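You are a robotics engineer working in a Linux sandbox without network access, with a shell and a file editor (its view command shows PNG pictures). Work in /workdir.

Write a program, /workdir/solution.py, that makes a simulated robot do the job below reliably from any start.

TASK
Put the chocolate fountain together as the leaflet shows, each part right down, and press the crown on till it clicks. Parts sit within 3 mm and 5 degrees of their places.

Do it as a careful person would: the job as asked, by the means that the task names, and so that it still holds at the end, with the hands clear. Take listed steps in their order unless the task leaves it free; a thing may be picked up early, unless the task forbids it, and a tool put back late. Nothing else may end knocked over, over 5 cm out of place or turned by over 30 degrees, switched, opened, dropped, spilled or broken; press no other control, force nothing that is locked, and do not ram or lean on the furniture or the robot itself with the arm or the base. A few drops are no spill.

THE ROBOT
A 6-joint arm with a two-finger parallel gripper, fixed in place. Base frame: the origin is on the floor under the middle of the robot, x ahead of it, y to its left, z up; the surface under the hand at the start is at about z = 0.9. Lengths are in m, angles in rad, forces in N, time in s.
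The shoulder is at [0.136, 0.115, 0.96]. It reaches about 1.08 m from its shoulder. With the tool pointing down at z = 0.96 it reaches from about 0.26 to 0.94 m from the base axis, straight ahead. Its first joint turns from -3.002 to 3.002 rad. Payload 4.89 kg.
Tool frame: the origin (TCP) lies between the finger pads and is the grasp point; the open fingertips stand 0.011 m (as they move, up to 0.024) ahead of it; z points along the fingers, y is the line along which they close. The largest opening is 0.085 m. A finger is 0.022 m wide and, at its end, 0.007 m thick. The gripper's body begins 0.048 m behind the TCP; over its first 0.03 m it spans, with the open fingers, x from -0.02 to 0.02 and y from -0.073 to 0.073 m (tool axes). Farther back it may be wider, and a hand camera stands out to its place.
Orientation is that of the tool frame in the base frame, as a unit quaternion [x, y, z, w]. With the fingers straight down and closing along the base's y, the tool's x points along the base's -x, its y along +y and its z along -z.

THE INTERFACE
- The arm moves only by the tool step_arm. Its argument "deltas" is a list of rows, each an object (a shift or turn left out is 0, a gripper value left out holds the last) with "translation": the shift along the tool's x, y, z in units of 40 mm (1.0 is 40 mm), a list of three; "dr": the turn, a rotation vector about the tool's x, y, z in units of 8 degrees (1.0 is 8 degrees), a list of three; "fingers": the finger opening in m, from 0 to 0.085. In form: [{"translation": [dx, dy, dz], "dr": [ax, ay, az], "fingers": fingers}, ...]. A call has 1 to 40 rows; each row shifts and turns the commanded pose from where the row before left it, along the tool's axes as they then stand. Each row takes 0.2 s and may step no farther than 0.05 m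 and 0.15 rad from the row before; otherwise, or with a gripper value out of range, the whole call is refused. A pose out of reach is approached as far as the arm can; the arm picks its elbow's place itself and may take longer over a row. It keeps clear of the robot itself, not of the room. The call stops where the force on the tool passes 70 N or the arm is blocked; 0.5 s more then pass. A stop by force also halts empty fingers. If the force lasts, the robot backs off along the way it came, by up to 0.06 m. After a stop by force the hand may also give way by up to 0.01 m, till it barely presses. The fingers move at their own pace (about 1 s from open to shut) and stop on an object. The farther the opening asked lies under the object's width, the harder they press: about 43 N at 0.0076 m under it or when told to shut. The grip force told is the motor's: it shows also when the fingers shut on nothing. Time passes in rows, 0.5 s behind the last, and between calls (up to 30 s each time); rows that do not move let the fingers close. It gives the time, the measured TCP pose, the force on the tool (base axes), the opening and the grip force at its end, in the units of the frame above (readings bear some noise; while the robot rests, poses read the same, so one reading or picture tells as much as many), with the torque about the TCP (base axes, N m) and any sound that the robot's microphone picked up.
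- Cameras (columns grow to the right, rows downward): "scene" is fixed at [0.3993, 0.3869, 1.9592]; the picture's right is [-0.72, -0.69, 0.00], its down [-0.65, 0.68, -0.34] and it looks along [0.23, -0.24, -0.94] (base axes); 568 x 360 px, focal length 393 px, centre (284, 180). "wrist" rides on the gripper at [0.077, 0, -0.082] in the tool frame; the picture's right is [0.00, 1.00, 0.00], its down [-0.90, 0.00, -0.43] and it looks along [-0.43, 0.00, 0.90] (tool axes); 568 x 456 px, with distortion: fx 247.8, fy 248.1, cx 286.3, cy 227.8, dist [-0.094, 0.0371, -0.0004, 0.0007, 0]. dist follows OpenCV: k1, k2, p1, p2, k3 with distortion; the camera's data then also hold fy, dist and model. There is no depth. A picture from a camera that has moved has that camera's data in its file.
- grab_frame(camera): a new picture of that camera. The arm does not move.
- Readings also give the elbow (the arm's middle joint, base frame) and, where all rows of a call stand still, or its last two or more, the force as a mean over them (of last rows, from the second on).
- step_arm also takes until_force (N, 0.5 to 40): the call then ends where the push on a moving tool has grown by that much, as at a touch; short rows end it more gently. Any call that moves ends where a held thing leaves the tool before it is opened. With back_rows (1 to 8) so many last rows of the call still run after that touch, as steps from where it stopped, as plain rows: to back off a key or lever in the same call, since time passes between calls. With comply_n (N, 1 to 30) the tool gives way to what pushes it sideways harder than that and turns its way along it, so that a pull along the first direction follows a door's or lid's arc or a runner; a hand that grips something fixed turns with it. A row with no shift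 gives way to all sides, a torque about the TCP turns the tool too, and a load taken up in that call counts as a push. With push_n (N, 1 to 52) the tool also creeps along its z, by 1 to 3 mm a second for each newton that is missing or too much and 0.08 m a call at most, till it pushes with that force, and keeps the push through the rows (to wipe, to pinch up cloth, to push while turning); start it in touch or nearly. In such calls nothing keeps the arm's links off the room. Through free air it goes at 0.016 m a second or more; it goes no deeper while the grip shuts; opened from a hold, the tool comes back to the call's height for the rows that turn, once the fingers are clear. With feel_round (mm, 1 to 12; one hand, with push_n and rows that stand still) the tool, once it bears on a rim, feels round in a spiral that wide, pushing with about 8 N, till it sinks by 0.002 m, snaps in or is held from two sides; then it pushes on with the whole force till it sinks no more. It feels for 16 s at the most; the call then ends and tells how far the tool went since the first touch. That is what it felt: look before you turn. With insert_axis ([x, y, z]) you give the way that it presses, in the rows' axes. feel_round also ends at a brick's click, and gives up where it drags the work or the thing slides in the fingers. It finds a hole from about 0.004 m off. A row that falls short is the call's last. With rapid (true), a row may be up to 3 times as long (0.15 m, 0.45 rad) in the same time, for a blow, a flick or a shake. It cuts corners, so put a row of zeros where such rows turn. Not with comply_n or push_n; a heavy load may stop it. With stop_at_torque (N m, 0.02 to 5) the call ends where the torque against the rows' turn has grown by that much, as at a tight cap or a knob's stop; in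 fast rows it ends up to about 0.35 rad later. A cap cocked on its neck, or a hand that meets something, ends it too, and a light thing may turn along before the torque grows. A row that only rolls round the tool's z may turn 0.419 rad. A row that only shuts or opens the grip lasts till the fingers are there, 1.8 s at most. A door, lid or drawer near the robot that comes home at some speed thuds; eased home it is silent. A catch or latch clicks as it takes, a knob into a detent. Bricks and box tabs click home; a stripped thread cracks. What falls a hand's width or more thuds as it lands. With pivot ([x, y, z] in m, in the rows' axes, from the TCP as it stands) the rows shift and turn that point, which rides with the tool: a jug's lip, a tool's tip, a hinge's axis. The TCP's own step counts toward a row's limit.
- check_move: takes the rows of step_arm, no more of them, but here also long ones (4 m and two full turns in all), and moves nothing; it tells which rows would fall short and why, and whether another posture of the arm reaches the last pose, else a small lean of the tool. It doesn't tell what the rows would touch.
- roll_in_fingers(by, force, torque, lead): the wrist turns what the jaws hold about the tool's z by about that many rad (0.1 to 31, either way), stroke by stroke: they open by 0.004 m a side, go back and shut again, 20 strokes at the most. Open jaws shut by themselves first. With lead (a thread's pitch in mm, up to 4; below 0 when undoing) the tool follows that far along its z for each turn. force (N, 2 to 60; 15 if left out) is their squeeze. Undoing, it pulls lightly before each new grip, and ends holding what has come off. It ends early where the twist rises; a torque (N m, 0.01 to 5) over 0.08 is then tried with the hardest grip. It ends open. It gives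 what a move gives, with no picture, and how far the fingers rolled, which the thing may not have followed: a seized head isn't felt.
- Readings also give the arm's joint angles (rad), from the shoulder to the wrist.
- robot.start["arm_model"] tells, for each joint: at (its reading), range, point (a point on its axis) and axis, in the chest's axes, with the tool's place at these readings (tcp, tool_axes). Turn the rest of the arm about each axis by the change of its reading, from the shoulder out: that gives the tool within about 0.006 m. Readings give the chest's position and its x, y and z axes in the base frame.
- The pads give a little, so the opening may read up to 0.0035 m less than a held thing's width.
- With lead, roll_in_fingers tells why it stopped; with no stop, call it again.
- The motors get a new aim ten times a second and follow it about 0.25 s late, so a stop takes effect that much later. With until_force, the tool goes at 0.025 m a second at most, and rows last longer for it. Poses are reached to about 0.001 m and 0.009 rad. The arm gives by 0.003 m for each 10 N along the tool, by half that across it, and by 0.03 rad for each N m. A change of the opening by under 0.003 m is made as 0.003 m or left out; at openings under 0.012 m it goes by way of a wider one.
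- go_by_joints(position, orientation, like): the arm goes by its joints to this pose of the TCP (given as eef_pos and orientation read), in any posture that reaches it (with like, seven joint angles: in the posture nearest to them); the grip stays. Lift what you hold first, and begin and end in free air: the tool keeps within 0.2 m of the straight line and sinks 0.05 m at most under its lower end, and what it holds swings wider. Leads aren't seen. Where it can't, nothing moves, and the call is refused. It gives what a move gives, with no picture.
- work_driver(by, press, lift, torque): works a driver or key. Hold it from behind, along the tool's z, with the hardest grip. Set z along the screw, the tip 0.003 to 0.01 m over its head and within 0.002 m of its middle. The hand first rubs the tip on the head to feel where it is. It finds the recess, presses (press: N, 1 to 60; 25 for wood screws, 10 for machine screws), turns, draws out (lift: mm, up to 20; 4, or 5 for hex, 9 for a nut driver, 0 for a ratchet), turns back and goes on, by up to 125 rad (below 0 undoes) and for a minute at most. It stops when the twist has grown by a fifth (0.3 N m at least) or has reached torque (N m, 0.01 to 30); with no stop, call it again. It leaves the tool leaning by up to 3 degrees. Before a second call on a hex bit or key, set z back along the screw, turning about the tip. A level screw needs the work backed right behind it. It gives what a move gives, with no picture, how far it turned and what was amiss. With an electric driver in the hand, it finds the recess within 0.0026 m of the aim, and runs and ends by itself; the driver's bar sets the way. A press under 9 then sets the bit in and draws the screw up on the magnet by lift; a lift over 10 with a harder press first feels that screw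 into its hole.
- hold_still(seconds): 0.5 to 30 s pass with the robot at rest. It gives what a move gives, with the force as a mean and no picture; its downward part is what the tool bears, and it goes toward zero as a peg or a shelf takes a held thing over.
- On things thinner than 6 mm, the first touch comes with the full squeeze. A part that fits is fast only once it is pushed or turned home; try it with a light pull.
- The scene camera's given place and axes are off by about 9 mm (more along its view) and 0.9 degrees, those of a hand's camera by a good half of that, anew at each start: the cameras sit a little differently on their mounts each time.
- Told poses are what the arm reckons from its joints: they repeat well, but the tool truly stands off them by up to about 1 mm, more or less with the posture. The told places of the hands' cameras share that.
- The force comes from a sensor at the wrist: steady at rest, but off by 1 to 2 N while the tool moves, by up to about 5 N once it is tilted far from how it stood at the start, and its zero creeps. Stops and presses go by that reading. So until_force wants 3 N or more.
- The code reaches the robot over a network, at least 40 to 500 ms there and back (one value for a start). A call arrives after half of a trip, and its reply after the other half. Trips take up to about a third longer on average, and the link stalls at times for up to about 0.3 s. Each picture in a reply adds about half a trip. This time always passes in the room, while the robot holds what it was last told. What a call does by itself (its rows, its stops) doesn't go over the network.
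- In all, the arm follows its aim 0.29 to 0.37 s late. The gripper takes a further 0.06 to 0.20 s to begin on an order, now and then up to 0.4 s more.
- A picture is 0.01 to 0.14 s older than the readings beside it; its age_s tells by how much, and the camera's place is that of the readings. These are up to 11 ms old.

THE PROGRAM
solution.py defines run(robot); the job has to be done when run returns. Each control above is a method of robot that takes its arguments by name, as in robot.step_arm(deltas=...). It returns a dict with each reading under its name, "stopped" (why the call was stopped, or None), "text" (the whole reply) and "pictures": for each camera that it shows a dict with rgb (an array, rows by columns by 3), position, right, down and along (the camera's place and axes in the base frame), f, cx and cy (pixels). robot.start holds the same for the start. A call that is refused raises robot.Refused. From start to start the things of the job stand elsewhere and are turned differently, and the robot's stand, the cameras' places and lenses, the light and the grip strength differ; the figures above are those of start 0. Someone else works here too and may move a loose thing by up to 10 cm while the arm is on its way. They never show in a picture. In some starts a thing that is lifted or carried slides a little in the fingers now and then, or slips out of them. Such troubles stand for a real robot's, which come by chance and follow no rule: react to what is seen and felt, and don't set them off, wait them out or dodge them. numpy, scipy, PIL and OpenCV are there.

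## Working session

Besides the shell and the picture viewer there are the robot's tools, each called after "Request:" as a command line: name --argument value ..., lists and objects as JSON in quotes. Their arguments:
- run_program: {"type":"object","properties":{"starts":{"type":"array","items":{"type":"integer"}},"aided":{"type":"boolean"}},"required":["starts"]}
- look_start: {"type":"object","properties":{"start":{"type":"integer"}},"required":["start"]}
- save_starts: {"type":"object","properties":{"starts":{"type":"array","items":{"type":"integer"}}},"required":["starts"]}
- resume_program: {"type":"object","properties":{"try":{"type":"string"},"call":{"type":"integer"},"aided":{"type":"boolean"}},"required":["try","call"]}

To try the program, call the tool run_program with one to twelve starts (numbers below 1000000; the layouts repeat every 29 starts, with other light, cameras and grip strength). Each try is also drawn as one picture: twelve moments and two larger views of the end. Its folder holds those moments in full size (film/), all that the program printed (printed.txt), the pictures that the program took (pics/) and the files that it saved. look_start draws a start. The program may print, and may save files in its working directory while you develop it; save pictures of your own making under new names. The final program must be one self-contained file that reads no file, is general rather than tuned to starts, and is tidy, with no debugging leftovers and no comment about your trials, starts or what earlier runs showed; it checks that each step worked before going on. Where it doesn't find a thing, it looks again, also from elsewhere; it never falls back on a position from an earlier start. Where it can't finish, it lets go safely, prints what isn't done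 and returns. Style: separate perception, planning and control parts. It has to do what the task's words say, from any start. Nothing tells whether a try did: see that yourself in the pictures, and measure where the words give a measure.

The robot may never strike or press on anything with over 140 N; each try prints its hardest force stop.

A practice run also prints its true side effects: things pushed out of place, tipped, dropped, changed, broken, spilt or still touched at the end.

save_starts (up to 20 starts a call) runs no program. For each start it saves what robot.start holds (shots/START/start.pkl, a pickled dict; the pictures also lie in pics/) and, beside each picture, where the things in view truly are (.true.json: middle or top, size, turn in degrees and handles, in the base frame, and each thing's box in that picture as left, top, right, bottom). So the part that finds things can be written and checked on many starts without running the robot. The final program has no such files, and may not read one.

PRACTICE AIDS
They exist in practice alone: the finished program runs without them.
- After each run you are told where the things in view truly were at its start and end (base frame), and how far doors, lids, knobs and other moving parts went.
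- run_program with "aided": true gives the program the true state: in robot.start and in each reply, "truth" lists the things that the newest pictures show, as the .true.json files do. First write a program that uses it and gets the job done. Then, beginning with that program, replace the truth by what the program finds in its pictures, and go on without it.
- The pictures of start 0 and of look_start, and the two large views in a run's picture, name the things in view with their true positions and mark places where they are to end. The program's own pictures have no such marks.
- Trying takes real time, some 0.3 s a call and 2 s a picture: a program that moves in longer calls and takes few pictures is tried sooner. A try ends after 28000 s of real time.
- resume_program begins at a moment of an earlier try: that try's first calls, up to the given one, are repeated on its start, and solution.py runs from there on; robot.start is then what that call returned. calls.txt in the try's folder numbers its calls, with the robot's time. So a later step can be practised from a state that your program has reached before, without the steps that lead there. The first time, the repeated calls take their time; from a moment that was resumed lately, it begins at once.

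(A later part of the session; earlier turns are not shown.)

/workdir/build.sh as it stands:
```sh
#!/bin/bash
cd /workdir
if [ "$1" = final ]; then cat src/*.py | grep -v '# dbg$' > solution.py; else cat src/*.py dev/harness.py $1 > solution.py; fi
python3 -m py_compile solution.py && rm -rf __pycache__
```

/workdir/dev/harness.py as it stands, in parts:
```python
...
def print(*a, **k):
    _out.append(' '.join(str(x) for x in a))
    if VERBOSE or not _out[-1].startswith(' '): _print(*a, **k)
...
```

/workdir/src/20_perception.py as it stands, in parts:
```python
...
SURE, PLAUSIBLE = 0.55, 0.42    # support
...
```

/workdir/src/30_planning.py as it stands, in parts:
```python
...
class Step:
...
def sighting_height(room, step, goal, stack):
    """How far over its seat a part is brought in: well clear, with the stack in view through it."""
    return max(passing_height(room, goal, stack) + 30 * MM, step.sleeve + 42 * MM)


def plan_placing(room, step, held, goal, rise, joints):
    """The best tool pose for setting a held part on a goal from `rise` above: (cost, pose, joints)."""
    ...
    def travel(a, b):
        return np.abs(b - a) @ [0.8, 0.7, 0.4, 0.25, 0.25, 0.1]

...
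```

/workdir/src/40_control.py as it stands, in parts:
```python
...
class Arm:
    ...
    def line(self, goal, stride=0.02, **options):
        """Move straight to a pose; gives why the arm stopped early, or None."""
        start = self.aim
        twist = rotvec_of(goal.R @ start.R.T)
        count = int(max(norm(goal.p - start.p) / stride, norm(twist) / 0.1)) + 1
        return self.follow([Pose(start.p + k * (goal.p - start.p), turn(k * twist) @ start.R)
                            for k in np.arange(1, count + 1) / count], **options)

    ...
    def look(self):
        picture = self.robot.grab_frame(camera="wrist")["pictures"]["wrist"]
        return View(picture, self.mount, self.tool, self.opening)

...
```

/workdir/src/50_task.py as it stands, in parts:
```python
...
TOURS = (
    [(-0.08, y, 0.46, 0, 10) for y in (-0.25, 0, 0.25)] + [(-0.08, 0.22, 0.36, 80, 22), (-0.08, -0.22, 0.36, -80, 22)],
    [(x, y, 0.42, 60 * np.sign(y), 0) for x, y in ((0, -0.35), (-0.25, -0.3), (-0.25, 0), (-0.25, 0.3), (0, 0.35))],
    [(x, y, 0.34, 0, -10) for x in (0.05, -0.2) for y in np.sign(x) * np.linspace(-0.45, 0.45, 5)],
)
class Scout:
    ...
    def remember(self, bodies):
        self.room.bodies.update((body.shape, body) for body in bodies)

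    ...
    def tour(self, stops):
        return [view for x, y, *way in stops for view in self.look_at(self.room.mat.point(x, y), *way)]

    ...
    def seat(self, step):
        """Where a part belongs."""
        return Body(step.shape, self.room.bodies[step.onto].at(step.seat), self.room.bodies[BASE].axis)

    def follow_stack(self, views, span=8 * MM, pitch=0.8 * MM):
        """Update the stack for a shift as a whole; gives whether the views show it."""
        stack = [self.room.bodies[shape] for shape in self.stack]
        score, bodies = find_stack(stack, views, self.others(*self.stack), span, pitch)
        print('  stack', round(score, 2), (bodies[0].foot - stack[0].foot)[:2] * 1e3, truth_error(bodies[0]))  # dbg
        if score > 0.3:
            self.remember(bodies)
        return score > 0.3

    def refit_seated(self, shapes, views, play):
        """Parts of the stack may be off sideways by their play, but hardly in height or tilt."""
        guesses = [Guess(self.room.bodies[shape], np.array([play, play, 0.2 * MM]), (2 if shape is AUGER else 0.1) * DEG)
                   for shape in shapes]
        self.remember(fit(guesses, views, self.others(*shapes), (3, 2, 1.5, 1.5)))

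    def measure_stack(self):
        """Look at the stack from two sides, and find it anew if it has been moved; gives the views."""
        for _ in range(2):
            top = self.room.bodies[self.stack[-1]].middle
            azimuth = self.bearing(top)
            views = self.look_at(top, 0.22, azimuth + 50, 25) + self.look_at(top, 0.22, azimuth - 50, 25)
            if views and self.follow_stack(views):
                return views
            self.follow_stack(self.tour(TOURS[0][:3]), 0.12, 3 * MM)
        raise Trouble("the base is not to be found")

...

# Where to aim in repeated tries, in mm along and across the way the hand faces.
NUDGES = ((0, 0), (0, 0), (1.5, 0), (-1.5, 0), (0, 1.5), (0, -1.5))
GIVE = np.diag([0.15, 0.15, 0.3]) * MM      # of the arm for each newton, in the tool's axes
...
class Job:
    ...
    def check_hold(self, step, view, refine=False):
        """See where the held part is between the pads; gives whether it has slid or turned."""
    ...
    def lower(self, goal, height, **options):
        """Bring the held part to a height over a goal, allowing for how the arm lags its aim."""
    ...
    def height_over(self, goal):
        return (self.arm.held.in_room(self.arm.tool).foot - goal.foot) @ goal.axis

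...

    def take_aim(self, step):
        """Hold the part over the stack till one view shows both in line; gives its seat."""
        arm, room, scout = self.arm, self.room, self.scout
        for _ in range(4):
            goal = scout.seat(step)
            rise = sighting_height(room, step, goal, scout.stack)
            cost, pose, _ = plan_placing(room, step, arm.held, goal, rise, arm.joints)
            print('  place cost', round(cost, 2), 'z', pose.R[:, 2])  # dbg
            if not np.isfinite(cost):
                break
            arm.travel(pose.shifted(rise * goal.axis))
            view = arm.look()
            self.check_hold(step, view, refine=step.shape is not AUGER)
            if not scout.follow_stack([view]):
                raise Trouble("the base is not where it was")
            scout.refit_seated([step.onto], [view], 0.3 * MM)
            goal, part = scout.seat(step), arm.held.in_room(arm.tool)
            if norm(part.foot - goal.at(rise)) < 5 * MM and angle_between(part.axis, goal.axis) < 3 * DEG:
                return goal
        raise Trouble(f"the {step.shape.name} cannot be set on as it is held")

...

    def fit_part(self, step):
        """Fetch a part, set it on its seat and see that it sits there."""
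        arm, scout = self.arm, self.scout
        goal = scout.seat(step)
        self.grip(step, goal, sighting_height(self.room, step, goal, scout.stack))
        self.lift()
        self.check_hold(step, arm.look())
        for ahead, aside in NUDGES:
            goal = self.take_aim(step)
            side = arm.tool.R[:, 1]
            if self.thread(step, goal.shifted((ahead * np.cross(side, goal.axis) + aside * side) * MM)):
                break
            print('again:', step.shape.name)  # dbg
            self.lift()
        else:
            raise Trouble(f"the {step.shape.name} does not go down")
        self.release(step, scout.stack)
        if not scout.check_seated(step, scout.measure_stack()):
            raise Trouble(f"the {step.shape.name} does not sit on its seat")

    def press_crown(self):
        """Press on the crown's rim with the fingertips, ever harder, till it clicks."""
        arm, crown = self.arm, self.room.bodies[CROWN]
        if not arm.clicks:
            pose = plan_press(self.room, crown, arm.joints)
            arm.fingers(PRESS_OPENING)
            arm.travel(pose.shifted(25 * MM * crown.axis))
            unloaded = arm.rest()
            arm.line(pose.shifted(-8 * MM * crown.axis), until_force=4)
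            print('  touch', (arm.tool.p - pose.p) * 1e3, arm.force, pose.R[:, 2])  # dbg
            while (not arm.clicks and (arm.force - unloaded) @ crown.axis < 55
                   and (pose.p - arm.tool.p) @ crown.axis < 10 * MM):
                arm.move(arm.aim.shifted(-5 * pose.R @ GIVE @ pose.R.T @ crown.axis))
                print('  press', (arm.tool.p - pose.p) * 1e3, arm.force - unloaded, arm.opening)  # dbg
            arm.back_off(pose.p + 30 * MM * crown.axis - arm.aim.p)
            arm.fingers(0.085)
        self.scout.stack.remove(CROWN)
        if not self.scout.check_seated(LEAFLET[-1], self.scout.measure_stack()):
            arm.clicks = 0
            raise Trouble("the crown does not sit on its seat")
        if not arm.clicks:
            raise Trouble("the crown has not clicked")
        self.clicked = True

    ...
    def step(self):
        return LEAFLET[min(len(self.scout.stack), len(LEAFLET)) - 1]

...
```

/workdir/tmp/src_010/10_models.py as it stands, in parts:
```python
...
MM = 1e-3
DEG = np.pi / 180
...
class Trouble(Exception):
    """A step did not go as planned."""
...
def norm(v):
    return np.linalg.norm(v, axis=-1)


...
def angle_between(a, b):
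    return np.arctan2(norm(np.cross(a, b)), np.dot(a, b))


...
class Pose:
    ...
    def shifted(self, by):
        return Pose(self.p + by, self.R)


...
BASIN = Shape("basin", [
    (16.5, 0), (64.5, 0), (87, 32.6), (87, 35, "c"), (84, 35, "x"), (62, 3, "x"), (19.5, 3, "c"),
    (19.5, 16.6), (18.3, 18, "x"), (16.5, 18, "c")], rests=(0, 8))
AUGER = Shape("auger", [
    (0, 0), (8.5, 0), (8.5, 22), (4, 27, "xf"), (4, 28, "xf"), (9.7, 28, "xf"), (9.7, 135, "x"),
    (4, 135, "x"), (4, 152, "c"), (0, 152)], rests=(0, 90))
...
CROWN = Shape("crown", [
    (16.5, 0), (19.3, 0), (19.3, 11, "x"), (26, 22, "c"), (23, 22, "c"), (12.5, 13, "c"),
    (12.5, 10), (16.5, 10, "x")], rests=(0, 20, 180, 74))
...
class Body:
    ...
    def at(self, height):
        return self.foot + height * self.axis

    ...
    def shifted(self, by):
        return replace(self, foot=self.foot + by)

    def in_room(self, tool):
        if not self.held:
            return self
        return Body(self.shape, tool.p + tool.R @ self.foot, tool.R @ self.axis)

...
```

Request:
run_program --starts '[3,4,2,6]' --aided true

```text
start 3: the program ran to its end; ended at 497 s after 276 calls; force stops 0; side effects: none; picture: runs/011_start3/film.png
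truly, at the start (base frame, m): fountain base middle [0.724, 0.236, 0.958], turned 82.0 degrees; fountain basin middle [0.78, 0.583, 0.925], turned 5.0 degrees; auger middle [0.785, 0.12, 0.984], turned -90.0 degrees; lower tower middle [0.711, 0.097, 0.953], turned 7.0 degrees; upper tower middle [0.581, 0.526, 0.957], turned 95.0 degrees; large tier middle [0.769, -0.069, 0.925], turned -89.0 degrees; medium tier middle [0.592, -0.022, 0.924], turned 75.0 degrees; small tier middle [0.615, 0.41, 0.922], turned -90.0 degrees; fountain crown middle [0.596, 0.608, 0.919], turned -119.0 degrees
truly, at the end (base frame, m): fountain base middle [0.724, 0.236, 0.958], turned 82.0 degrees; fountain basin middle [0.723, 0.236, 0.995], turned -10.0 degrees; upper tower middle [0.723, 0.236, 1.106], turned 65.0 degrees; large tier middle [0.723, 0.237, 1.031], turned -59.0 degrees; medium tier middle [0.722, 0.236, 1.076], turned 30.0 degrees; small tier middle [0.722, 0.236, 1.117], turned -105.0 degrees; fountain crown middle [0.723, 0.236, 1.156], turned -149.0 degrees
truly, parts that move: salad spinner lid turns from 0 (shut) to 100 (open) degrees: -0 at the start, -0 to -0 on the way, -0 at the end; salad spinner crank turns from 0 (shut) to 360 (open) degrees: 0 at the start, 0 to 0 on the way, 0 at the end; spinner basket turns from 0 (shut) to 360 (open) degrees: 0 at the start, 0 to 0 on the way, 0 at the end
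again: lower tower
again: lower tower
[call 268 heard: snap]
[call 269 stopped: stopped in row 4: the held thing left the tool; the commanded pose is now the measured one]
The fountain is put together and its crown has clicked.
cpu 43

start 4: the program ran to its end; ended at 479 s after 248 calls; force stops 0; side effects: none; picture: runs/011_start4/film.png
truly, at the start (base frame, m): fountain base middle [0.713, 0.249, 0.958], turned -90.0 degrees; fountain basin middle [0.731, 0.628, 0.925], turned -64.0 degrees; auger middle [0.829, 0.1, 0.984], turned -90.0 degrees; lower tower middle [0.648, 0.129, 0.953], turned 31.0 degrees; upper tower middle [0.629, 0.469, 0.957], turned 170.0 degrees; large tier middle [0.838, -0.064, 0.925], turned 90.0 degrees; medium tier middle [0.68, -0.067, 0.924], turned 136.0 degrees; small tier middle [0.657, 0.389, 0.922], turned -90.0 degrees; fountain crown middle [0.847, 0.381, 0.919], turned 178.0 degrees
truly, at the end (base frame, m): fountain base middle [0.713, 0.249, 0.958], turned -90.0 degrees; fountain basin middle [0.713, 0.249, 0.995], turned -94.0 degrees; upper tower middle [0.712, 0.25, 1.106], turned 139.0 degrees; large tier middle [0.712, 0.25, 1.031], turned 120.0 degrees; medium tier middle [0.711, 0.25, 1.076], turned 109.0 degrees; small tier middle [0.712, 0.25, 1.117], turned -102.0 degrees; fountain crown middle [0.712, 0.25, 1.156], turned -152.0 degrees
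truly, parts that move: salad spinner lid turns from 0 (shut) to 100 (open) degrees: -0 at the start, -0 to -0 on the way, -0 at the end; salad spinner crank turns from 0 (shut) to 360 (open) degrees: 0 at the start, 0 to 0 on the way, 0 at the end; spinner basket turns from 0 (shut) to 360 (open) degrees: 0 at the start, 0 to 0 on the way, 0 at the end
[call 240 heard: snap]
[call 241 stopped: stopped in row 3: the held thing left the tool; the commanded pose is now the measured one]
The fountain is put together and its crown has clicked.
cpu 40

start 2: the program ran to its end; ended at 653 s after 358 calls; force stops 0; side effects: none; picture: runs/011_start2/film.png
truly, at the start (base frame, m): fountain base middle [0.66, 0.182, 0.956], turned -3.0 degrees; fountain basin middle [0.856, 0.439, 0.925], turned -90.0 degrees; auger middle [0.88, 0.019, 0.984], turned -90.0 degrees; lower tower middle [0.826, 0.081, 0.953], turned 12.0 degrees; upper tower middle [0.701, 0.41, 0.957], turned -90.0 degrees; large tier middle [0.876, -0.158, 0.925], turned 28.0 degrees; medium tier middle [0.682, -0.122, 0.924], turned 27.0 degrees; small tier middle [0.89, 0.277, 0.922], turned 101.0 degrees; fountain crown middle [0.676, 0.527, 0.919], turned 61.0 degrees
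truly, at the end (base frame, m): fountain base middle [0.699, 0.182, 0.958], turned -3.0 degrees; fountain basin middle [0.698, 0.182, 0.995], turned -91.0 degrees; upper tower middle [0.699, 0.183, 1.106], turned -105.0 degrees; large tier middle [0.7, 0.182, 1.031], turned 57.0 degrees; medium tier middle [0.7, 0.183, 1.076], turned 42.0 degrees; small tier middle [0.699, 0.183, 1.117], turned 101.0 degrees; fountain crown middle [0.699, 0.183, 1.156], turned 31.0 degrees
truly, parts that move: salad spinner lid turns from 0 (shut) to 100 (open) degrees: -0 at the start, -0 to -0 on the way, -0 at the end; salad spinner crank turns from 0 (shut) to 360 (open) degrees: 0 at the start, 0 to 0 on the way, 0 at the end; spinner basket turns from 0 (shut) to 360 (open) degrees: 0 at the start, 0 to 0 on the way, 0 at the end
again: lower tower
Trouble: the base is not where it was.
Trouble: the lower tower has been moved.
Trouble: the base is not where it was.
[call 350 heard: snap]
[call 351 stopped: stopped in row 4: the held thing left the tool; the commanded pose is now the measured one]
The fountain is put together and its crown has clicked.
cpu 50

start 6: the program ran to its end; ended at 563 s after 274 calls; force stops 0; side effects: none; picture: runs/011_start6/film.png
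truly, at the start (base frame, m): fountain base middle [0.847, 0.218, 0.958], turned -15.0 degrees; fountain basin middle [0.851, 0.476, 0.925], turned 14.0 degrees; auger middle [0.885, 0.02, 0.984], turned -90.0 degrees; lower tower middle [0.794, 0.001, 0.953], turned 12.0 degrees; upper tower middle [0.672, 0.42, 0.957], turned -144.0 degrees; large tier middle [0.885, -0.115, 0.925], turned -90.0 degrees; medium tier middle [0.735, -0.138, 0.924], turned 171.0 degrees; small tier middle [0.674, 0.308, 0.922], turned -115.0 degrees; fountain crown middle [0.68, 0.532, 0.919], turned 165.0 degrees
truly, at the end (base frame, m): fountain base middle [0.847, 0.218, 0.958], turned -15.0 degrees; fountain basin middle [0.847, 0.219, 0.995], turned -1.0 degrees; upper tower middle [0.846, 0.219, 1.106], turned 166.0 degrees; large tier middle [0.846, 0.219, 1.031], turned -71.0 degrees; medium tier middle [0.846, 0.219, 1.076], turned -174.0 degrees; small tier middle [0.846, 0.22, 1.117], turned -144.0 degrees; fountain crown middle [0.846, 0.219, 1.156], turned 105.0 degrees
truly, parts that move: salad spinner lid turns from 0 (shut) to 100 (open) degrees: -0 at the start, -0 to -0 on the way, -0 at the end; salad spinner crank turns from 0 (shut) to 360 (open) degrees: 0 at the start, 0 to 0 on the way, 0 at the end; spinner basket turns from 0 (shut) to 360 (open) degrees: 0 at the start, 0 to 0 on the way, 0 at the end
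[call 105 stopped: stopped in row 1: the held thing left the tool; the commanded pose is now the measured one]
Trouble: stopped in row 1: the held thing left the tool; the commanded pose is now the measured one.
[call 267 heard: snap]
The fountain is put together and its crown has clicked.
cpu 43
```

```bash
cd /workdir && sec(){ awk -v a="^ $2\$" -v b="^ $3\$" '$0~a{p=1} $0~b{p=0} p' runs/$1/dbg.txt | grep -v '^     ' | cut -c1-150; }; sec 011_start3 "lower tower" "large tier"; echo ======; sec 011_start2 "lower tower" "large tier"
```

```text
 lower tower
  refit lower tower 0.65 [0.08 0.11 0.13] 0.0 TRUTH [ 0.26  0.07 -0.03] 0.0/0
  grip lean -50 z [ 0.    0.77 -0.64]
  refit lower tower 0.79 [-0.16 -0.38 -0.17] 0.0 TRUTH [ 0.1  -0.31 -0.19] 0.0/0
  at grip [-0.42  0.11  0.51] [-1.2 -0.6 -2.4]
  closed 45.6 [-1.21 -0.77 -2.26]
  held [-0.14  0.    0.21] 0.3 0.7 0.68  open 45.6 TRUTH [-0.26 -0.11 -0.29] 0.1/0
  place cost 0.08 z [-0.    0.77 -0.64]
  held [0.   0.5  0.51] 0.2 0.7 0.78  open 45.6 TRUTH [ 0.28 -0.75 -0.92] 0.3/0
  stack 0.48 [-3.17  1.75] TRUTH [-2.6   1.88  0.4 ] 0.1/0
  lower 188 lag [-0.31  0.71] err [ 0.47  0.61 -0.1 ] [-0.3 -0.9 -2.3]
  lower 20 lag [-0.78  0.1 ] err [-0.77  0.64 -0.64] [-0.9 -0.6 -2.8]
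  held [-0.36 -0.32 -0.08] 0.2 0.6 0.65  open 45.6 TRUTH [ 0.48 -0.15 -1.02] 0.3/0
  lower 17 lag [-0.01 -0.54] err [-0.96 -0.46 -0.84] [-1.2 -0.6 -2.6]
  lower -4 lag [ 0.95 -0.08] err [ 0.13 -0.13 18.87] [-0.6  0.1 -1.2]
  held [-0.34 -0.21 -0.24] 0.5 0.59 0.61  open 45.6 TRUTH [ 0.35  0.   -0.51] 0.3/0
  stuck at 14.9
  held [-0.43 -0.16 -0.26] 0.6 0.6 0.6  open 45.6 TRUTH [ 0.29 -0.02 -0.5 ] 0.4/0
  height 14.9 tilt 0.4
again: lower tower
  place cost 0.09 z [-0.    0.77 -0.64]
  held [ 0.34 -0.3  -0.02] 0.1 0.76 0.78  open 45.6 TRUTH [ 0.09 -0.34 -0.  ] 0.5/1
  stack 0.51 [0.39 0.35] TRUTH [-2.21  2.23  0.4 ] 0.1/0
  lower 188 lag [0.02 0.24] err [-0.25 -0.3   0.01] [-1.  -0.4 -2.9]
  lower 20 lag [0.27 0.54] err [0.16 0.27 0.28] [-1.  -0.4 -2.4]
  held [-0.77 -0.13 -0.11] 0.4 0.54 0.59  open 45.6 TRUTH [-0.21  0.26 -0.1 ] 0.5/1
  lower 17 lag [0.11 0.27] err [-0.29 -0.48  0.08] [-1.1 -0.1 -2.2]
  lower -4 lag [0.4  0.75] err [-0.26 -0.25 18.79] [-0.3  0.3 -1.2]
  held [-0.6  -0.08 -0.39] 0.6 0.55 0.58  open 45.6 TRUTH [ 0.26 -0.31 -0.6 ] 0.5/1
  stuck at 14.8
  held [-0.6  -0.2  -0.29] 0.5 0.54 0.59  open 45.6 TRUTH [ 0.41 -0.34 -0.6 ] 0.5/1
  height 14.8 tilt 0.4
again: lower tower
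  place cost 0.09 z [-0.    0.77 -0.64]
  held [-0.25 -0.05 -0.43] 0.3 0.74 0.77  open 45.6 TRUTH [-0.06 -0.27 -0.55] 0.3/0
  stack 0.46 [ 0.59 -0.28] TRUTH [-1.62  1.95  0.4 ] 0.1/0
  lower 190 lag [ 0.34 -0.49] err [0.32 0.51 0.57] [-0.8 -0.1 -3.1]
  lower 20 lag [ 0.02 -0.99] err [0.79 0.24 0.49] [-0.5 -0.3 -2.4]
  held [-0.48  0.    0.  ] 0.4 0.59 0.6  open 45.6 TRUTH [-0.25 -0.2   0.12] 0.3/0
  lower 17 lag [-0.76 -1.23] err [-0.21  0.04  0.49] [-0.8 -0.4 -2.3]
  lower -4 lag [-0.55 -1.28] err [ 1.02 -0.17  4.12] [-0.7  0.  -1.1]
  held [-5.18 -0.33  7.65] 3.2 0.56 0.65  open 45.6 TRUTH [-0.24  0.23 -0.26] 0.6/1
  height 0.1 tilt 0.7
  stack 0.71 [ 1.73 -1.71] TRUTH [0.12 0.24 0.4 ] 0.1/0
  seating 0.58 [-0.58 -0.41  0.92] 0.1 TRUTH [0.21 0.27 0.55] 0.1/0
======
 lower tower
  refit lower tower 0.74 [-0.06  0.13 -0.13] 0.0 TRUTH [ 1.52 -0.08 -0.07] 0.0/0
  grip lean -50 z [ 0.    0.77 -0.64]
  refit lower tower 0.83 [-0.33 -0.03  0.04] 0.0 TRUTH [ 1.19 -0.11 -0.03] 0.0/0
  at grip [-0.2  -0.55  0.72] [ 0.4 -1.6 -1.9]
  closed 44.6 [ 0.19 -1.56 -2.04]
  held [0.28 0.23 0.26] 0.3 0.86 0.85  open 44.6 TRUTH [ 0.34 -1.11  0.08] 0.2/0
  place cost 0.1 z [-0.2   0.74 -0.64]
  held [0.32 0.22 0.05] 0.3 0.82 0.84  open 44.6 TRUTH [0.59 0.   0.08] 0.3/0
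  stack 0.31 [1.6  3.82] TRUTH [3.27 3.29 0.46] 0.2/0
  lower 189 lag [ 0.71 -0.03] err [ 0.74  0.28 -0.21] [-1.4 -1.7 -2.2]
  lower 20 lag [-0.03 -0.31] err [-0.92 -0.23 -0.45] [ 0.2 -1.2 -2.5]
  held [ 0.16 -0.03 -0.17] 0.2 0.7 0.7  open 44.6 TRUTH [1.19 0.3  0.28] 0.3/0
  lower 17 lag [ 0.9  -0.08] err [-0.03  0.37 -0.35] [-0.5 -1.6 -1.8]
  lower -4 lag [ 0.93 -0.44] err [ 0.4  -0.45 19.05] [-0.4 -0.8 -0.1]
  held [ 0.36  0.22 -0.48] 0.2 0.69 0.69  open 44.6 TRUTH [ 0.59  0.1  -0.22] 0.3/0
  stuck at 15.1
  held [ 0.28  0.29 -0.54] 0.2 0.69 0.69  open 44.6 TRUTH [ 0.49  0.1  -0.22] 0.3/0
  height 15.1 tilt 0.1
again: lower tower
  place cost 0.1 z [-0.19  0.74 -0.64]
  held [ 0.14  0.18 -0.03] 0.1 0.8 0.8  open 44.6 TRUTH [ 0.93 -0.63  0.01] 0.2/0
  stack 0.23 [-5.13  6.51] TRUTH [-1.86  9.8   0.46] 0.2/0
Trouble: the base is not where it was.
  held [ 0.01 -0.16  0.  ] 0.1 0.81 0.8  open 44.6 TRUTH [ 1.02 -0.49  0.11] 0.1/0
  held [-0.12 -0.25  0.28] 0.2 0.85 0.85  open 44.6 TRUTH [ 0.62 -0.79  0.01] 0.1/0
  lower 49 lag [ 0.4  -0.16] err [-0.3   0.76 -1.  ] [-0.2 -1.1 -3. ]
  lower -8 lag [ 0.7  -0.93] err [ 0.55 -0.56  8.01] [ 0.1 -0.2 -1.9]
  stack 0.84 [-1.56 -3.83] TRUTH [ 1.71 -0.54  0.46] 0.2/0
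 lower tower
  refit lower tower 0.77 [-0.21 -0.49 -0.09] 0.0 TRUTH [ 0.28 -0.05 -0.08] 0.0/0
  grip lean -50 z [ 0.    0.77 -0.64]
  refit lower tower -0.01 [0.   0.01 0.  ] 0.0 TRUTH [-21.71 -56.04  -0.08] 0.0/0
Trouble: the lower tower has been moved.
  stack 0.87 [-0.08  0.12] TRUTH [ 1.63 -0.41  0.46] 0.2/0
  seating 0.13 [ 18.9   18.54 173.47] 29.8 TRUTH [-79.72 110.05 240.17] 30.0/0
 search ['lower tower']
 lower tower
  refit lower tower 0.77 [-0.45 -0.23  1.31] 0.0 TRUTH [ 1.13 -0.47 -0.08] 0.0/0
  grip lean -50 z [ 0.    0.77 -0.64]
  refit lower tower 0.85 [ 0.04  0.08 -0.04] 0.0 TRUTH [ 1.17 -0.39 -0.13] 0.0/0
  at grip [ 0.35  0.26 -0.81] [-1.1 -1.4 -1.7]
  closed 46.1 [-1.19 -1.37 -1.2 ]
  held [0.54 0.17 0.16] 0.4 0.77 0.83  open 46.1 TRUTH [ 0.56 -1.39 -0.13] 0.4/0
  place cost 0.07 z [-0.2   0.74 -0.64]
  held [ 0.26  0.21 -0.11] 0.5 0.82 0.82  open 46.1 TRUTH [ 0.89 -1.1   0.65] 0.2/0
  stack 0.24 [-1.8   2.39] TRUTH [-0.16  1.98  0.46] 0.2/0
Trouble: the base is not where it was.
  held [ 0.2  -0.12 -0.15] 0.2 0.81 0.83  open 46.1 TRUTH [ 0.74 -0.23 -0.43] 0.3/0
  held [-0.04 -0.22 -0.06] 0.2 0.85 0.85  open 46.1 TRUTH [ 0.46 -0.74  0.33] 0.2/0
  lower 50 lag [-0.65  0.72] err [0.1  0.23 1.  ] [-0.5 -0.7 -2.6]
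  lower -8 lag [-0.76  0.49] err [-0.3  -0.47  7.93] [ 0.4 -1.1 -0.8]
  stack 0.88 [ 0.19 -0.09] TRUTH [ 1.82 -0.5   0.46] 0.2/0
 lower tower
  refit lower tower 0.76 [ 0.07  0.15 -0.01] 0.0 TRUTH [ 0.61 -0.37 -0.08] 0.0/0
  grip lean -50 z [ 0.    0.77 -0.64]
  refit lower tower 0.85 [-0.12  0.12 -0.  ] 0.0 TRUTH [ 0.49 -0.25 -0.08] 0.0/0
  at grip [ 0.4  -0.46  0.26] [-0.2 -2.1 -2. ]
  closed 44.3 [-0.19 -2.08 -2.16]
  held [-0.12  0.61  0.32] 0.3 0.8 0.85  open 44.3 TRUTH [-0.17 -0.55 -0.08] 0.1/0
  place cost 0.05 z [-0.19  0.74 -0.65]
  held [0.36 0.35 0.05] 0.3 0.82 0.85  open 44.3 TRUTH [ 0.42 -0.5   0.16] 0.4/0
  stack 0.4 [-0.2   0.13] TRUTH [ 1.62 -0.37  0.46] 0.2/0
  lower 189 lag [ 0.08 -0.5 ] err [0.56 0.69 0.  ] [ 0.3 -1.7 -2.8]
  lower 20 lag [-0.48 -1.19] err [-0.1  -1.02  0.44] [-0.3 -1.  -3. ]
  held [-0.15 -0.09  0.17] 0.2 0.73 0.71  open 44.3 TRUTH [ 1.22 -0.2   0.16] 0.4/0
  lower 17 lag [-0.38 -0.17] err [-0.71  0.18  0.64] [-0.2 -1.2 -2.2]
  lower -4 lag [ 0.33 -0.35] err [ 0.62 -0.04  4.64] [-0.2 -1.  -1.8]
  held [-0.34 -0.03 -0.  ] 0.4 0.67 0.63  open 44.3 TRUTH [ 1.02 -0.2   0.36] 0.4/0
  height 0.6 tilt 0.2
  stack 0.91 [ 0.19 -0.11] TRUTH [ 1.81 -0.48  0.46] 0.2/0
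  seating 0.69 [ 0.51 -0.05 -0.08] 0.1 TRUTH [ 1.31 -0.3  -0.35] 0.1/0
```

```bash
cd /workdir && grep -n -B22 -A26 'call 105' runs/011_start6/dbg.txt | grep -v '^[0-9]*-     ' | cut -c1-150; grep -h 'seen' runs/011_*/dbg.txt | awk '{print $NF, $2,$3}' | sort -n | head -12; grep -h -A12 touch runs/011_start6/dbg.txt | cut -c1-120
```

```text
63-  held [-0.67  0.34  0.62] 0.4 0.86 0.87  open 46.1 TRUTH [0.11 0.29 0.  ] 0.3/0
64-  place cost 0.13 z [ 0.2   0.74 -0.64]
65-  held [0.07 0.19 0.29] 0.5 0.85 0.84  open 46.1 TRUTH [-0.14  0.45 -0.92] 0.5/0
66-  stack 0.54 [-0.83  0.65] TRUTH [-0.08  1.31 -0.1 ] 0.0/0
67-  lower 188 lag [-0.5  -0.06] err [ 0.15 -0.32  0.15] [ 1.3 -1.4  1.2]
68-  lower 20 lag [-0.66  0.25] err [0.11 0.48 0.29] [ 0.9 -0.7  1.2]
69-  held [-0.79 -0.01  0.49] 0.5 0.73 0.73  open 46.1 TRUTH [ 0.19  0.15 -1.07] 0.2/0
70-  lower 17 lag [-0.77 -0.23] err [-0.28  0.08 -0.01] [ 0.2 -0.4  1.3]
71-  lower -4 lag [-0.49 -0.31] err [ 0.25 -0.4   3.61] [ 0.5 -0.5  2.9]
72-  held [-0.37 -0.37 -0.19] 0.8 0.67 0.66  open 46.1 TRUTH [ 0.31  0.15 -0.75] 0.3/0
73-  height -0.4 tilt 0.3
74-  stack 0.89 [ 0.92 -0.67] TRUTH [ 0.84  0.65 -0.1 ] 0.0/0
75-  seating 0.59 [-0.63  0.66 -0.23] 0.4 TRUTH [ 0.36  0.45 -0.6 ] 0.4/0
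76- large tier
78-  refit large tier 0.77 [ 0.11 -0.02  0.04] 0.0 TRUTH [-0.64  0.7   0.44] 0.0/0
79-  grip lean -45 z [ 0.35  0.61 -0.71]
80-  refit large tier 0.82 [ 0.5  -0.54 -0.19] 0.1 TRUTH [-0.15  0.17  0.25] 0.1/0
81-  at grip [-0.72 -0.34 -0.48] [0.7 0.2 1.4]
82-  closed 52.7 [0.57 0.04 1.4 ]
83-  held [-12.77   0.1    6.24] 12.4 0.17 0.62 SLID open 48.1 TRUTH [-2.53 -3.75 22.09] 12.4/0
84-  place cost 0.24 z [ 0.42  0.73 -0.54]
85:[call 105 stopped: stopped in row 1: the held thing left the tool; the commanded pose is now the measured one]
86-Trouble: stopped in row 1: the held thing left the tool; the commanded pose is now the measured one.
87-  stack 0.73 [0.03 0.01] TRUTH [ 0.87  0.66 -0.1 ] 0.0/0
88-  seating 0.31 [-4.68 -4.39 24.88] 6.9 TRUTH [-42.13 331.53 129.9 ] 6.9/0
93- search ['large tier']
95- large tier
97-  refit large tier 0.83 [-0.08  0.06  0.36] 0.0 TRUTH [-0.79  0.8   0.45] 0.0/0
98-  grip lean -45 z [ 0.35  0.61 -0.71]
99-  refit large tier 0.87 [-0.04 -0.52 -0.27] 0.0 TRUTH [-0.83  0.27  0.17] 0.0/0
100-  at grip [0.32 0.11 1.3 ] [0.9 0.1 2.2]
101-  closed 52.7 [ 0.81 -0.01  2.37]
102-  held [-0.55 -0.42  0.74] 0.6 0.81 0.81  open 52.7 TRUTH [-0.2  -0.08 -0.04] 0.3/0
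103-  place cost 0.09 z [ 0.18  0.69 -0.7 ]
104-  held [-2.27  0.17 -1.45] 0.5 0.48 0.8 SLID open 52.7 TRUTH [-0.32 -0.62 -0.83] 0.2/0
105-  stack 0.77 [0.28 0.2 ] TRUTH [ 1.15  0.86 -0.1 ] 0.0/0
106-  lower 156 lag [0.21 0.34] err [0.6  0.04 0.1 ] [ 0.1 -0.6  1.5]
107-  lower 40 lag [-0.39  0.3 ] err [ 0.22 -0.26  0.63] [ 1.1 -0.5  1.6]
108-  held [-0.29 -0.46 -0.21] 0.3 0.73 0.76  open 52.7 TRUTH [ 0.61  0.11 -0.24] 0.3/0
109-  lower 37 lag [-0.61  0.56] err [ 0.42 -0.36  0.03] [ 0.6 -0.6  0.9]
110-  lower -4 lag [-1.03  0.91] err [-0.26 -0.01  4.73] [ 1.6 -0.6  2.8]
111-  held [ 0.08 -0.18 -0.07] 0.1 0.89 0.89  open 52.7 TRUTH [ 0.11  0.34 -1.14] 0.2/0
0.43 large tier
0.44 large tier
0.51 large tier
0.61 small tier
0.64 lower tower
0.65 crown 0.65
0.65 small tier
0.65 upper tower
0.66 small tier
0.67 lower tower
0.68 small tier
0.69 crown 0.69
  touch [ 0.66 -0.59 -0.05] [0.3 0.1 1.8] [ 0.25  0.1  -0.96]
  press [ 1.06 -0.29 -0.25] [-0.47  0.2   3.18] 0.0403
  press [ 0.86 -0.29 -0.25] [0.13 0.3  5.48] 0.0403
  press [ 1.06 -0.09 -0.35] [-0.47 -0.2   6.88] 0.0403
  press [ 0.86 -0.29 -0.35] [-0.37 -0.7   9.98] 0.0403
  press [ 0.86 -0.29 -0.45] [-0.47 -0.4  11.78] 0.0409
  press [ 0.76 -0.29 -0.45] [-0.27 -0.5  13.18] 0.0409
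  press [ 0.66 -0.29 -0.75] [ 0.53 -0.3  16.38] 0.0409
[call 267 heard: snap]
  press [ 0.46 -0.19 -1.55] [-2.07 -1.2  16.58] 0.0412
  stack 0.74 [-0.06  0.01] TRUTH [ 0.84  0.87 -0.1 ] 0.0/0
  seating 0.76 [0.18 0.29 0.1 ] 0.7 TRUTH [-0.37  1.24 -0.41] 0.6/0
The fountain is put together and its crown has clicked.
```

```bash
cd /workdir && ls runs/011_start2/*.jpg | wc -l; grep -E '^  (held|seating)' runs/011_start2/dbg.txt | cat -n | cut -c1-60 | sed -n 9,32p; python3 - <<'EOF'
import cv2,numpy as np
ims=[cv2.imread(f'/workdir/runs/{r}/dbg_{i:02d}.jpg') for r,i in (('011_start2',11),('011_start2',12),('011_start2',15),('011_start3',11),('011_start3',12),('011_start6',11))]
ims=[cv2.resize(im[150:600,343:793],None,fx=1.4,fy=1.4) for im in ims]
cv2.imwrite('/workdir/tmp/a.png',np.vstack([np.hstack(ims[:3]),np.hstack(ims[3:])]))
EOF
```

```text
54
     9	  held [ 0.17  0.21 -0.57] 0.5 0.53 0.55  open 20.5 T
    10	  seating 0.61 [-0.24  0.06  0.01] 0.5 TRUTH [ 1.15 -
    11	  held [0.28 0.23 0.26] 0.3 0.86 0.85  open 44.6 TRUT
    12	  held [0.32 0.22 0.05] 0.3 0.82 0.84  open 44.6 TRUT
    13	  held [ 0.16 -0.03 -0.17] 0.2 0.7 0.7  open 44.6 TRU
    14	  held [ 0.36  0.22 -0.48] 0.2 0.69 0.69  open 44.6 T
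    15	  held [ 0.28  0.29 -0.54] 0.2 0.69 0.69  open 44.6 T
    16	  held [ 0.14  0.18 -0.03] 0.1 0.8 0.8  open 44.6 TRU
    17	  held [ 0.01 -0.16  0.  ] 0.1 0.81 0.8  open 44.6 TR
    18	  held [-0.12 -0.25  0.28] 0.2 0.85 0.85  open 44.6 T
    19	  seating 0.13 [ 18.9   18.54 173.47] 29.8 TRUTH [-79
    20	  held [0.54 0.17 0.16] 0.4 0.77 0.83  open 46.1 TRUT
    21	  held [ 0.26  0.21 -0.11] 0.5 0.82 0.82  open 46.1 T
    22	  held [ 0.2  -0.12 -0.15] 0.2 0.81 0.83  open 46.1 T
    23	  held [-0.04 -0.22 -0.06] 0.2 0.85 0.85  open 46.1 T
    24	  held [-0.12  0.61  0.32] 0.3 0.8 0.85  open 44.3 TR
    25	  held [0.36 0.35 0.05] 0.3 0.82 0.85  open 44.3 TRUT
    26	  held [-0.15 -0.09  0.17] 0.2 0.73 0.71  open 44.3 T
    27	  held [-0.34 -0.03 -0.  ] 0.4 0.67 0.63  open 44.3 T
    28	  seating 0.69 [ 0.51 -0.05 -0.08] 0.1 TRUTH [ 1.31 -
    29	  held [0.34 0.11 0.16] 0.3 0.81 0.83  open 52.9 TRUT
    30	  held [ 0.05  0.24 -0.15] 0.3 0.8 0.81  open 52.9 TR
    31	  held [ 0.06 -0.12  0.06] 0.1 0.81 0.82  open 52.9 T
    32	  held [-0.3   0.14  0.06] 0.6 0.9 0.9  open 52.9 TRU
```

View /workdir/tmp/a.png

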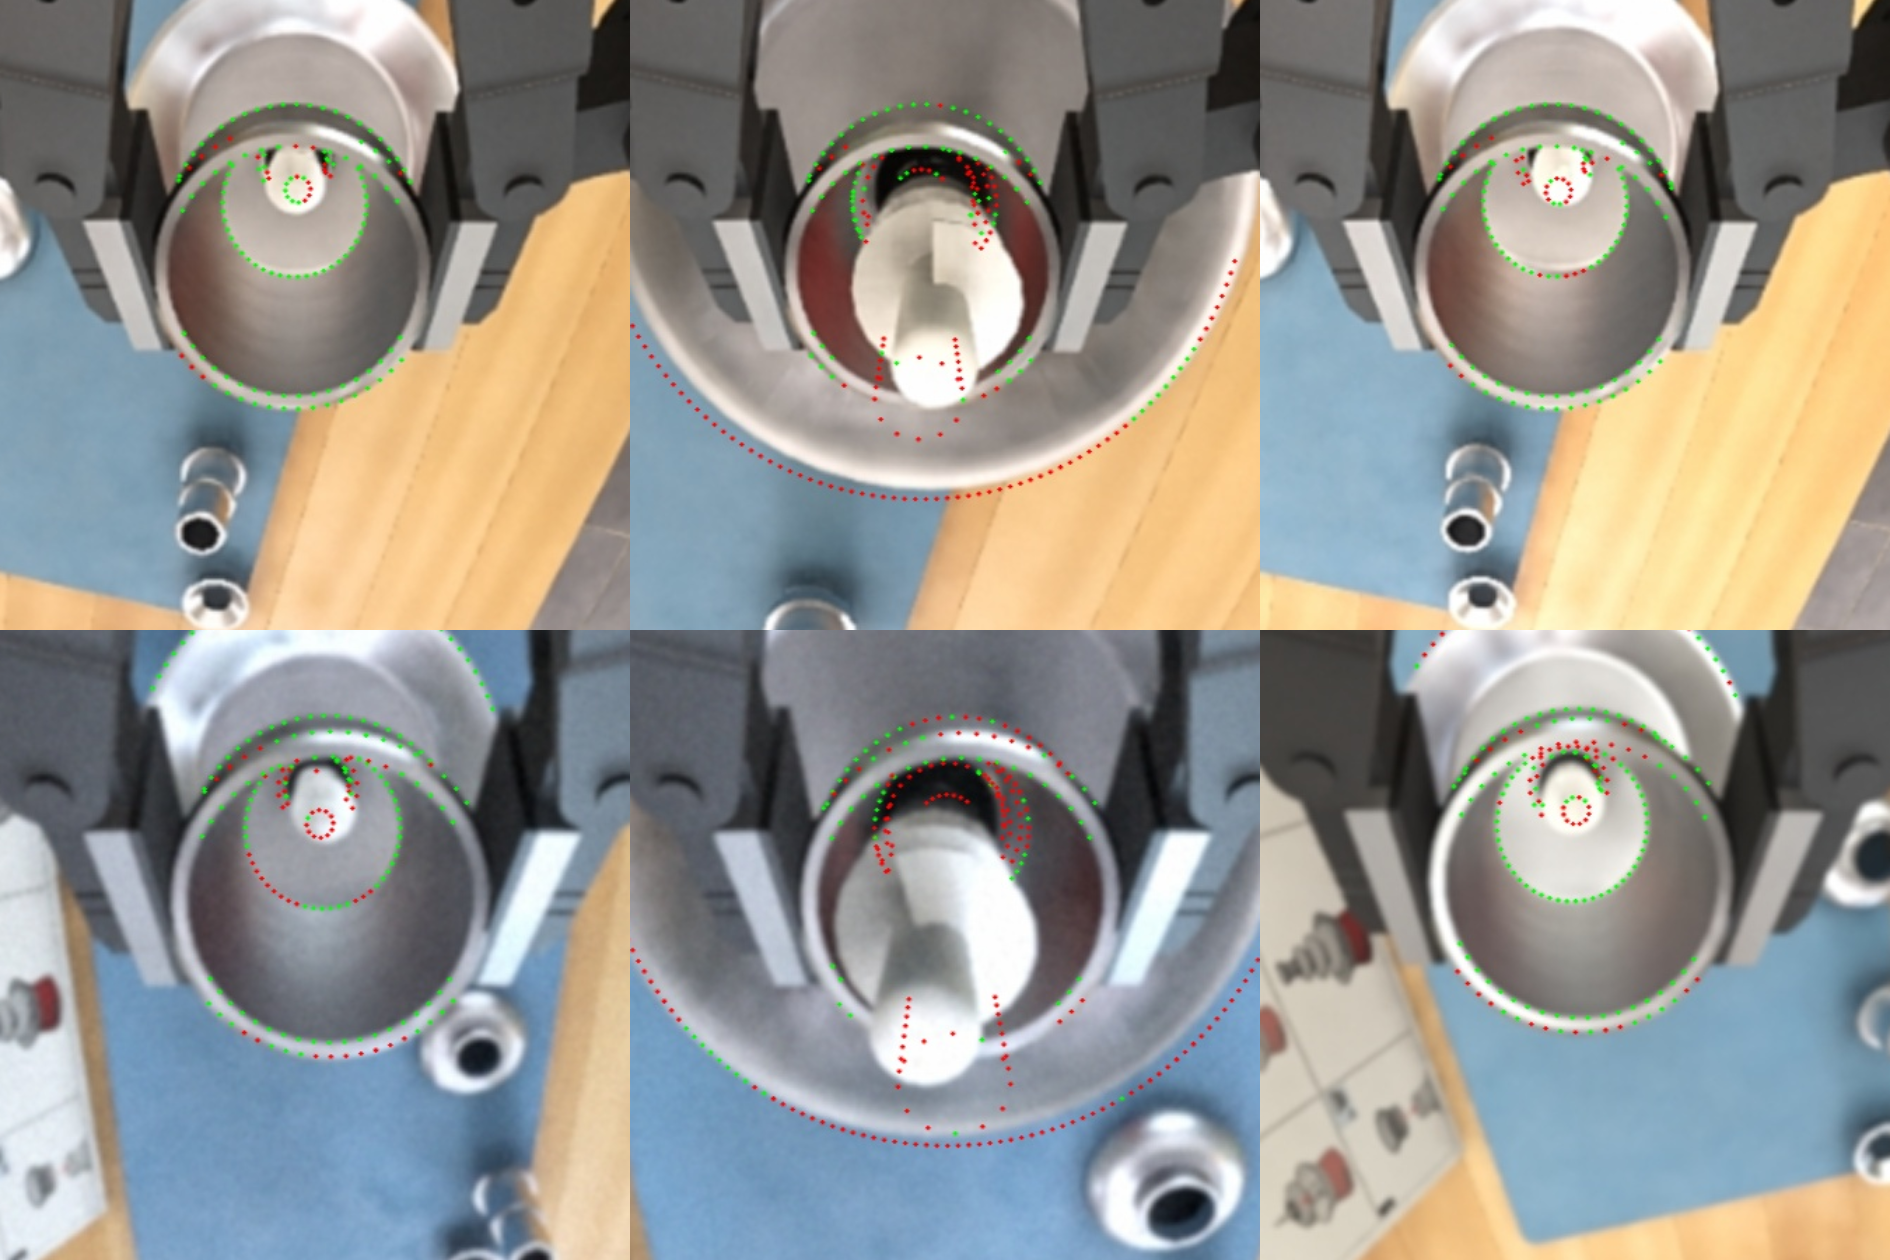

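```bash
cd /workdir && python3 - <<'EOF'
p='/workdir/src/50_task.py'
s=open(p).read()
s=s.replace('''        if score > 0.3:
            self.remember(bodies)
        return score > 0.3
''','''        if score > needed:
            self.remember(bodies)
        return score > needed
''')
s=s.replace("def follow_stack(self, views, span=8 * MM, pitch=0.8 * MM):","def follow_stack(self, views, needed=PLAUSIBLE, span=8 * MM, pitch=0.8 * MM):")
s=s.replace("self.follow_stack(self.tour(TOURS[0][:3]), 0.12, 3 * MM)","self.follow_stack(self.tour(TOURS[0][:3]), span=0.12, pitch=3 * MM)")
old=s[s.index('    def take_aim'):s.index('    def fit_part')]
new='''    def sight_stack(self, step, view):
        """Measure the stack in the view that shows the held part; gives whether it could be done."""
        seen = self.scout.follow_stack([view], PLAUSIBLE if step.shape is BASIN else SURE)
        if seen:
            self.scout.refit_seated([step.onto], [view], 0.3 * MM)
        return seen

    def take_aim(self, step):
        """Hold the part well over its seat and in line with it; gives whether the stack was seen."""
        arm, room, scout = self.arm, self.room, self.scout
        for _ in range(4):
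            goal = scout.seat(step)
            rise = sighting_height(room, step, goal, scout.stack)
            cost, pose, _ = plan_placing(room, step, arm.held, goal, rise, arm.joints)
            print('  place cost', round(cost, 2), 'z', pose.R[:, 2])  # dbg
            if not np.isfinite(cost):
                break
            arm.travel(pose.shifted(rise * goal.axis))
            view = arm.look()
            self.check_hold(step, view, refine=step.shape is not AUGER)
            seen = self.sight_stack(step, view)
            goal, part = scout.seat(step), arm.held.in_room(arm.tool)
            if norm(part.foot - goal.at(rise)) < 5 * MM and angle_between(part.axis, goal.axis) < 3 * DEG:
                return seen
        raise Trouble(f"the {step.shape.name} cannot be set on as it is held")

    def thread(self, step, ahead, aside):
        """Lower the held part onto its seat, aiming off by a nudge; gives whether it got there."""
        arm, scout = self.arm, self.scout
        seen = self.take_aim(step)
        goal = scout.seat(step)
        self.lower(goal, self.height_over(goal) - 2 * MM)
        met = self.lower(goal, step.sleeve + 6 * MM, until_force=4)
        view = arm.look()
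        slid = self.check_hold(step, view)
        if not (step.shape is not BASIN and self.sight_stack(step, view) or seen):
            raise Trouble("the base is not where it was")
        if met or slid:
            return False
        side = arm.tool.R[:, 1]
        goal = scout.seat(step).shifted(ahead * np.cross(side, goal.axis) + aside * side)
        self.lower(goal, step.sleeve + 4 * MM, until_force=4)
        self.lower(goal, step.sleeve + 2 * MM, until_force=4)
        borne = self.lower(goal, -6 * MM, until_force=6)
        self.check_hold(step, arm.look())
        enough = 6 * MM if step.shape is CROWN else 3.5 * MM
        if self.height_over(goal) > enough:
            print('  stuck at', round(self.height_over(goal) * 1e3, 1))  # dbg
            borne = arm.line(arm.aim.shifted(-(self.height_over(goal) + 6 * MM) * goal.axis), until_force=6)
            self.check_hold(step, arm.look())
        print('  height', round(self.height_over(goal) * 1e3, 1), 'tilt', round(angle_between(arm.held.in_room(arm.tool).axis, goal.axis) / DEG, 1), bool(borne))  # dbg
        return abs(self.height_over(goal)) < enough

'''
new=new.replace("        borne = self.lower(goal, -6 * MM, until_force=6)\n","        self.lower(goal, -8 * MM, until_force=6)\n").replace("borne = arm.line(arm.aim.shifted(-(self.height_over(goal) + 6 * MM)","arm.line(arm.aim.shifted(-(self.height_over(goal) + 8 * MM)").replace(", bool(borne))",")")
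s=s.replace(old,new)
s=s.replace('''        for ahead, aside in NUDGES:
            goal = self.take_aim(step)
            side = arm.tool.R[:, 1]
            if self.thread(step, goal.shifted((ahead * np.cross(side, goal.axis) + aside * side) * MM)):
''','''        for nudge in NUDGES:
            if self.thread(step, *nudge):
''')
s=s.replace("# Where to aim in repeated tries, in mm along and across the way the hand faces.\nNUDGES = ((0, 0), (0, 0), (1.5, 0), (-1.5, 0), (0, 1.5), (0, -1.5))","# Where to aim in repeated tries, along and across the way the hand faces.\nNUDGES = np.array([(0, 0), (0, 0), (1.5, 0), (-1.5, 0), (0, 1.5), (0, -1.5)]) * MM")
s=s.replace("arm.aim.shifted(-5 * pose.R @ GIVE","arm.aim.shifted(-8 * pose.R @ GIVE")
open(p,'w').write(s)
EOF
cat > tmp/sec.sh <<'EOF'
#!/bin/bash
# sec.sh RUN FROM TO
awk -v a="^ $2\$" -v b="^ $3\$" '$0~a{p=1} $0~b{p=0} p' /workdir/runs/$1/dbg.txt | grep -v '^     ' | cut -c1-150
EOF
chmod +x tmp/sec.sh; ./build.sh && echo ok
```

```text
ok
```

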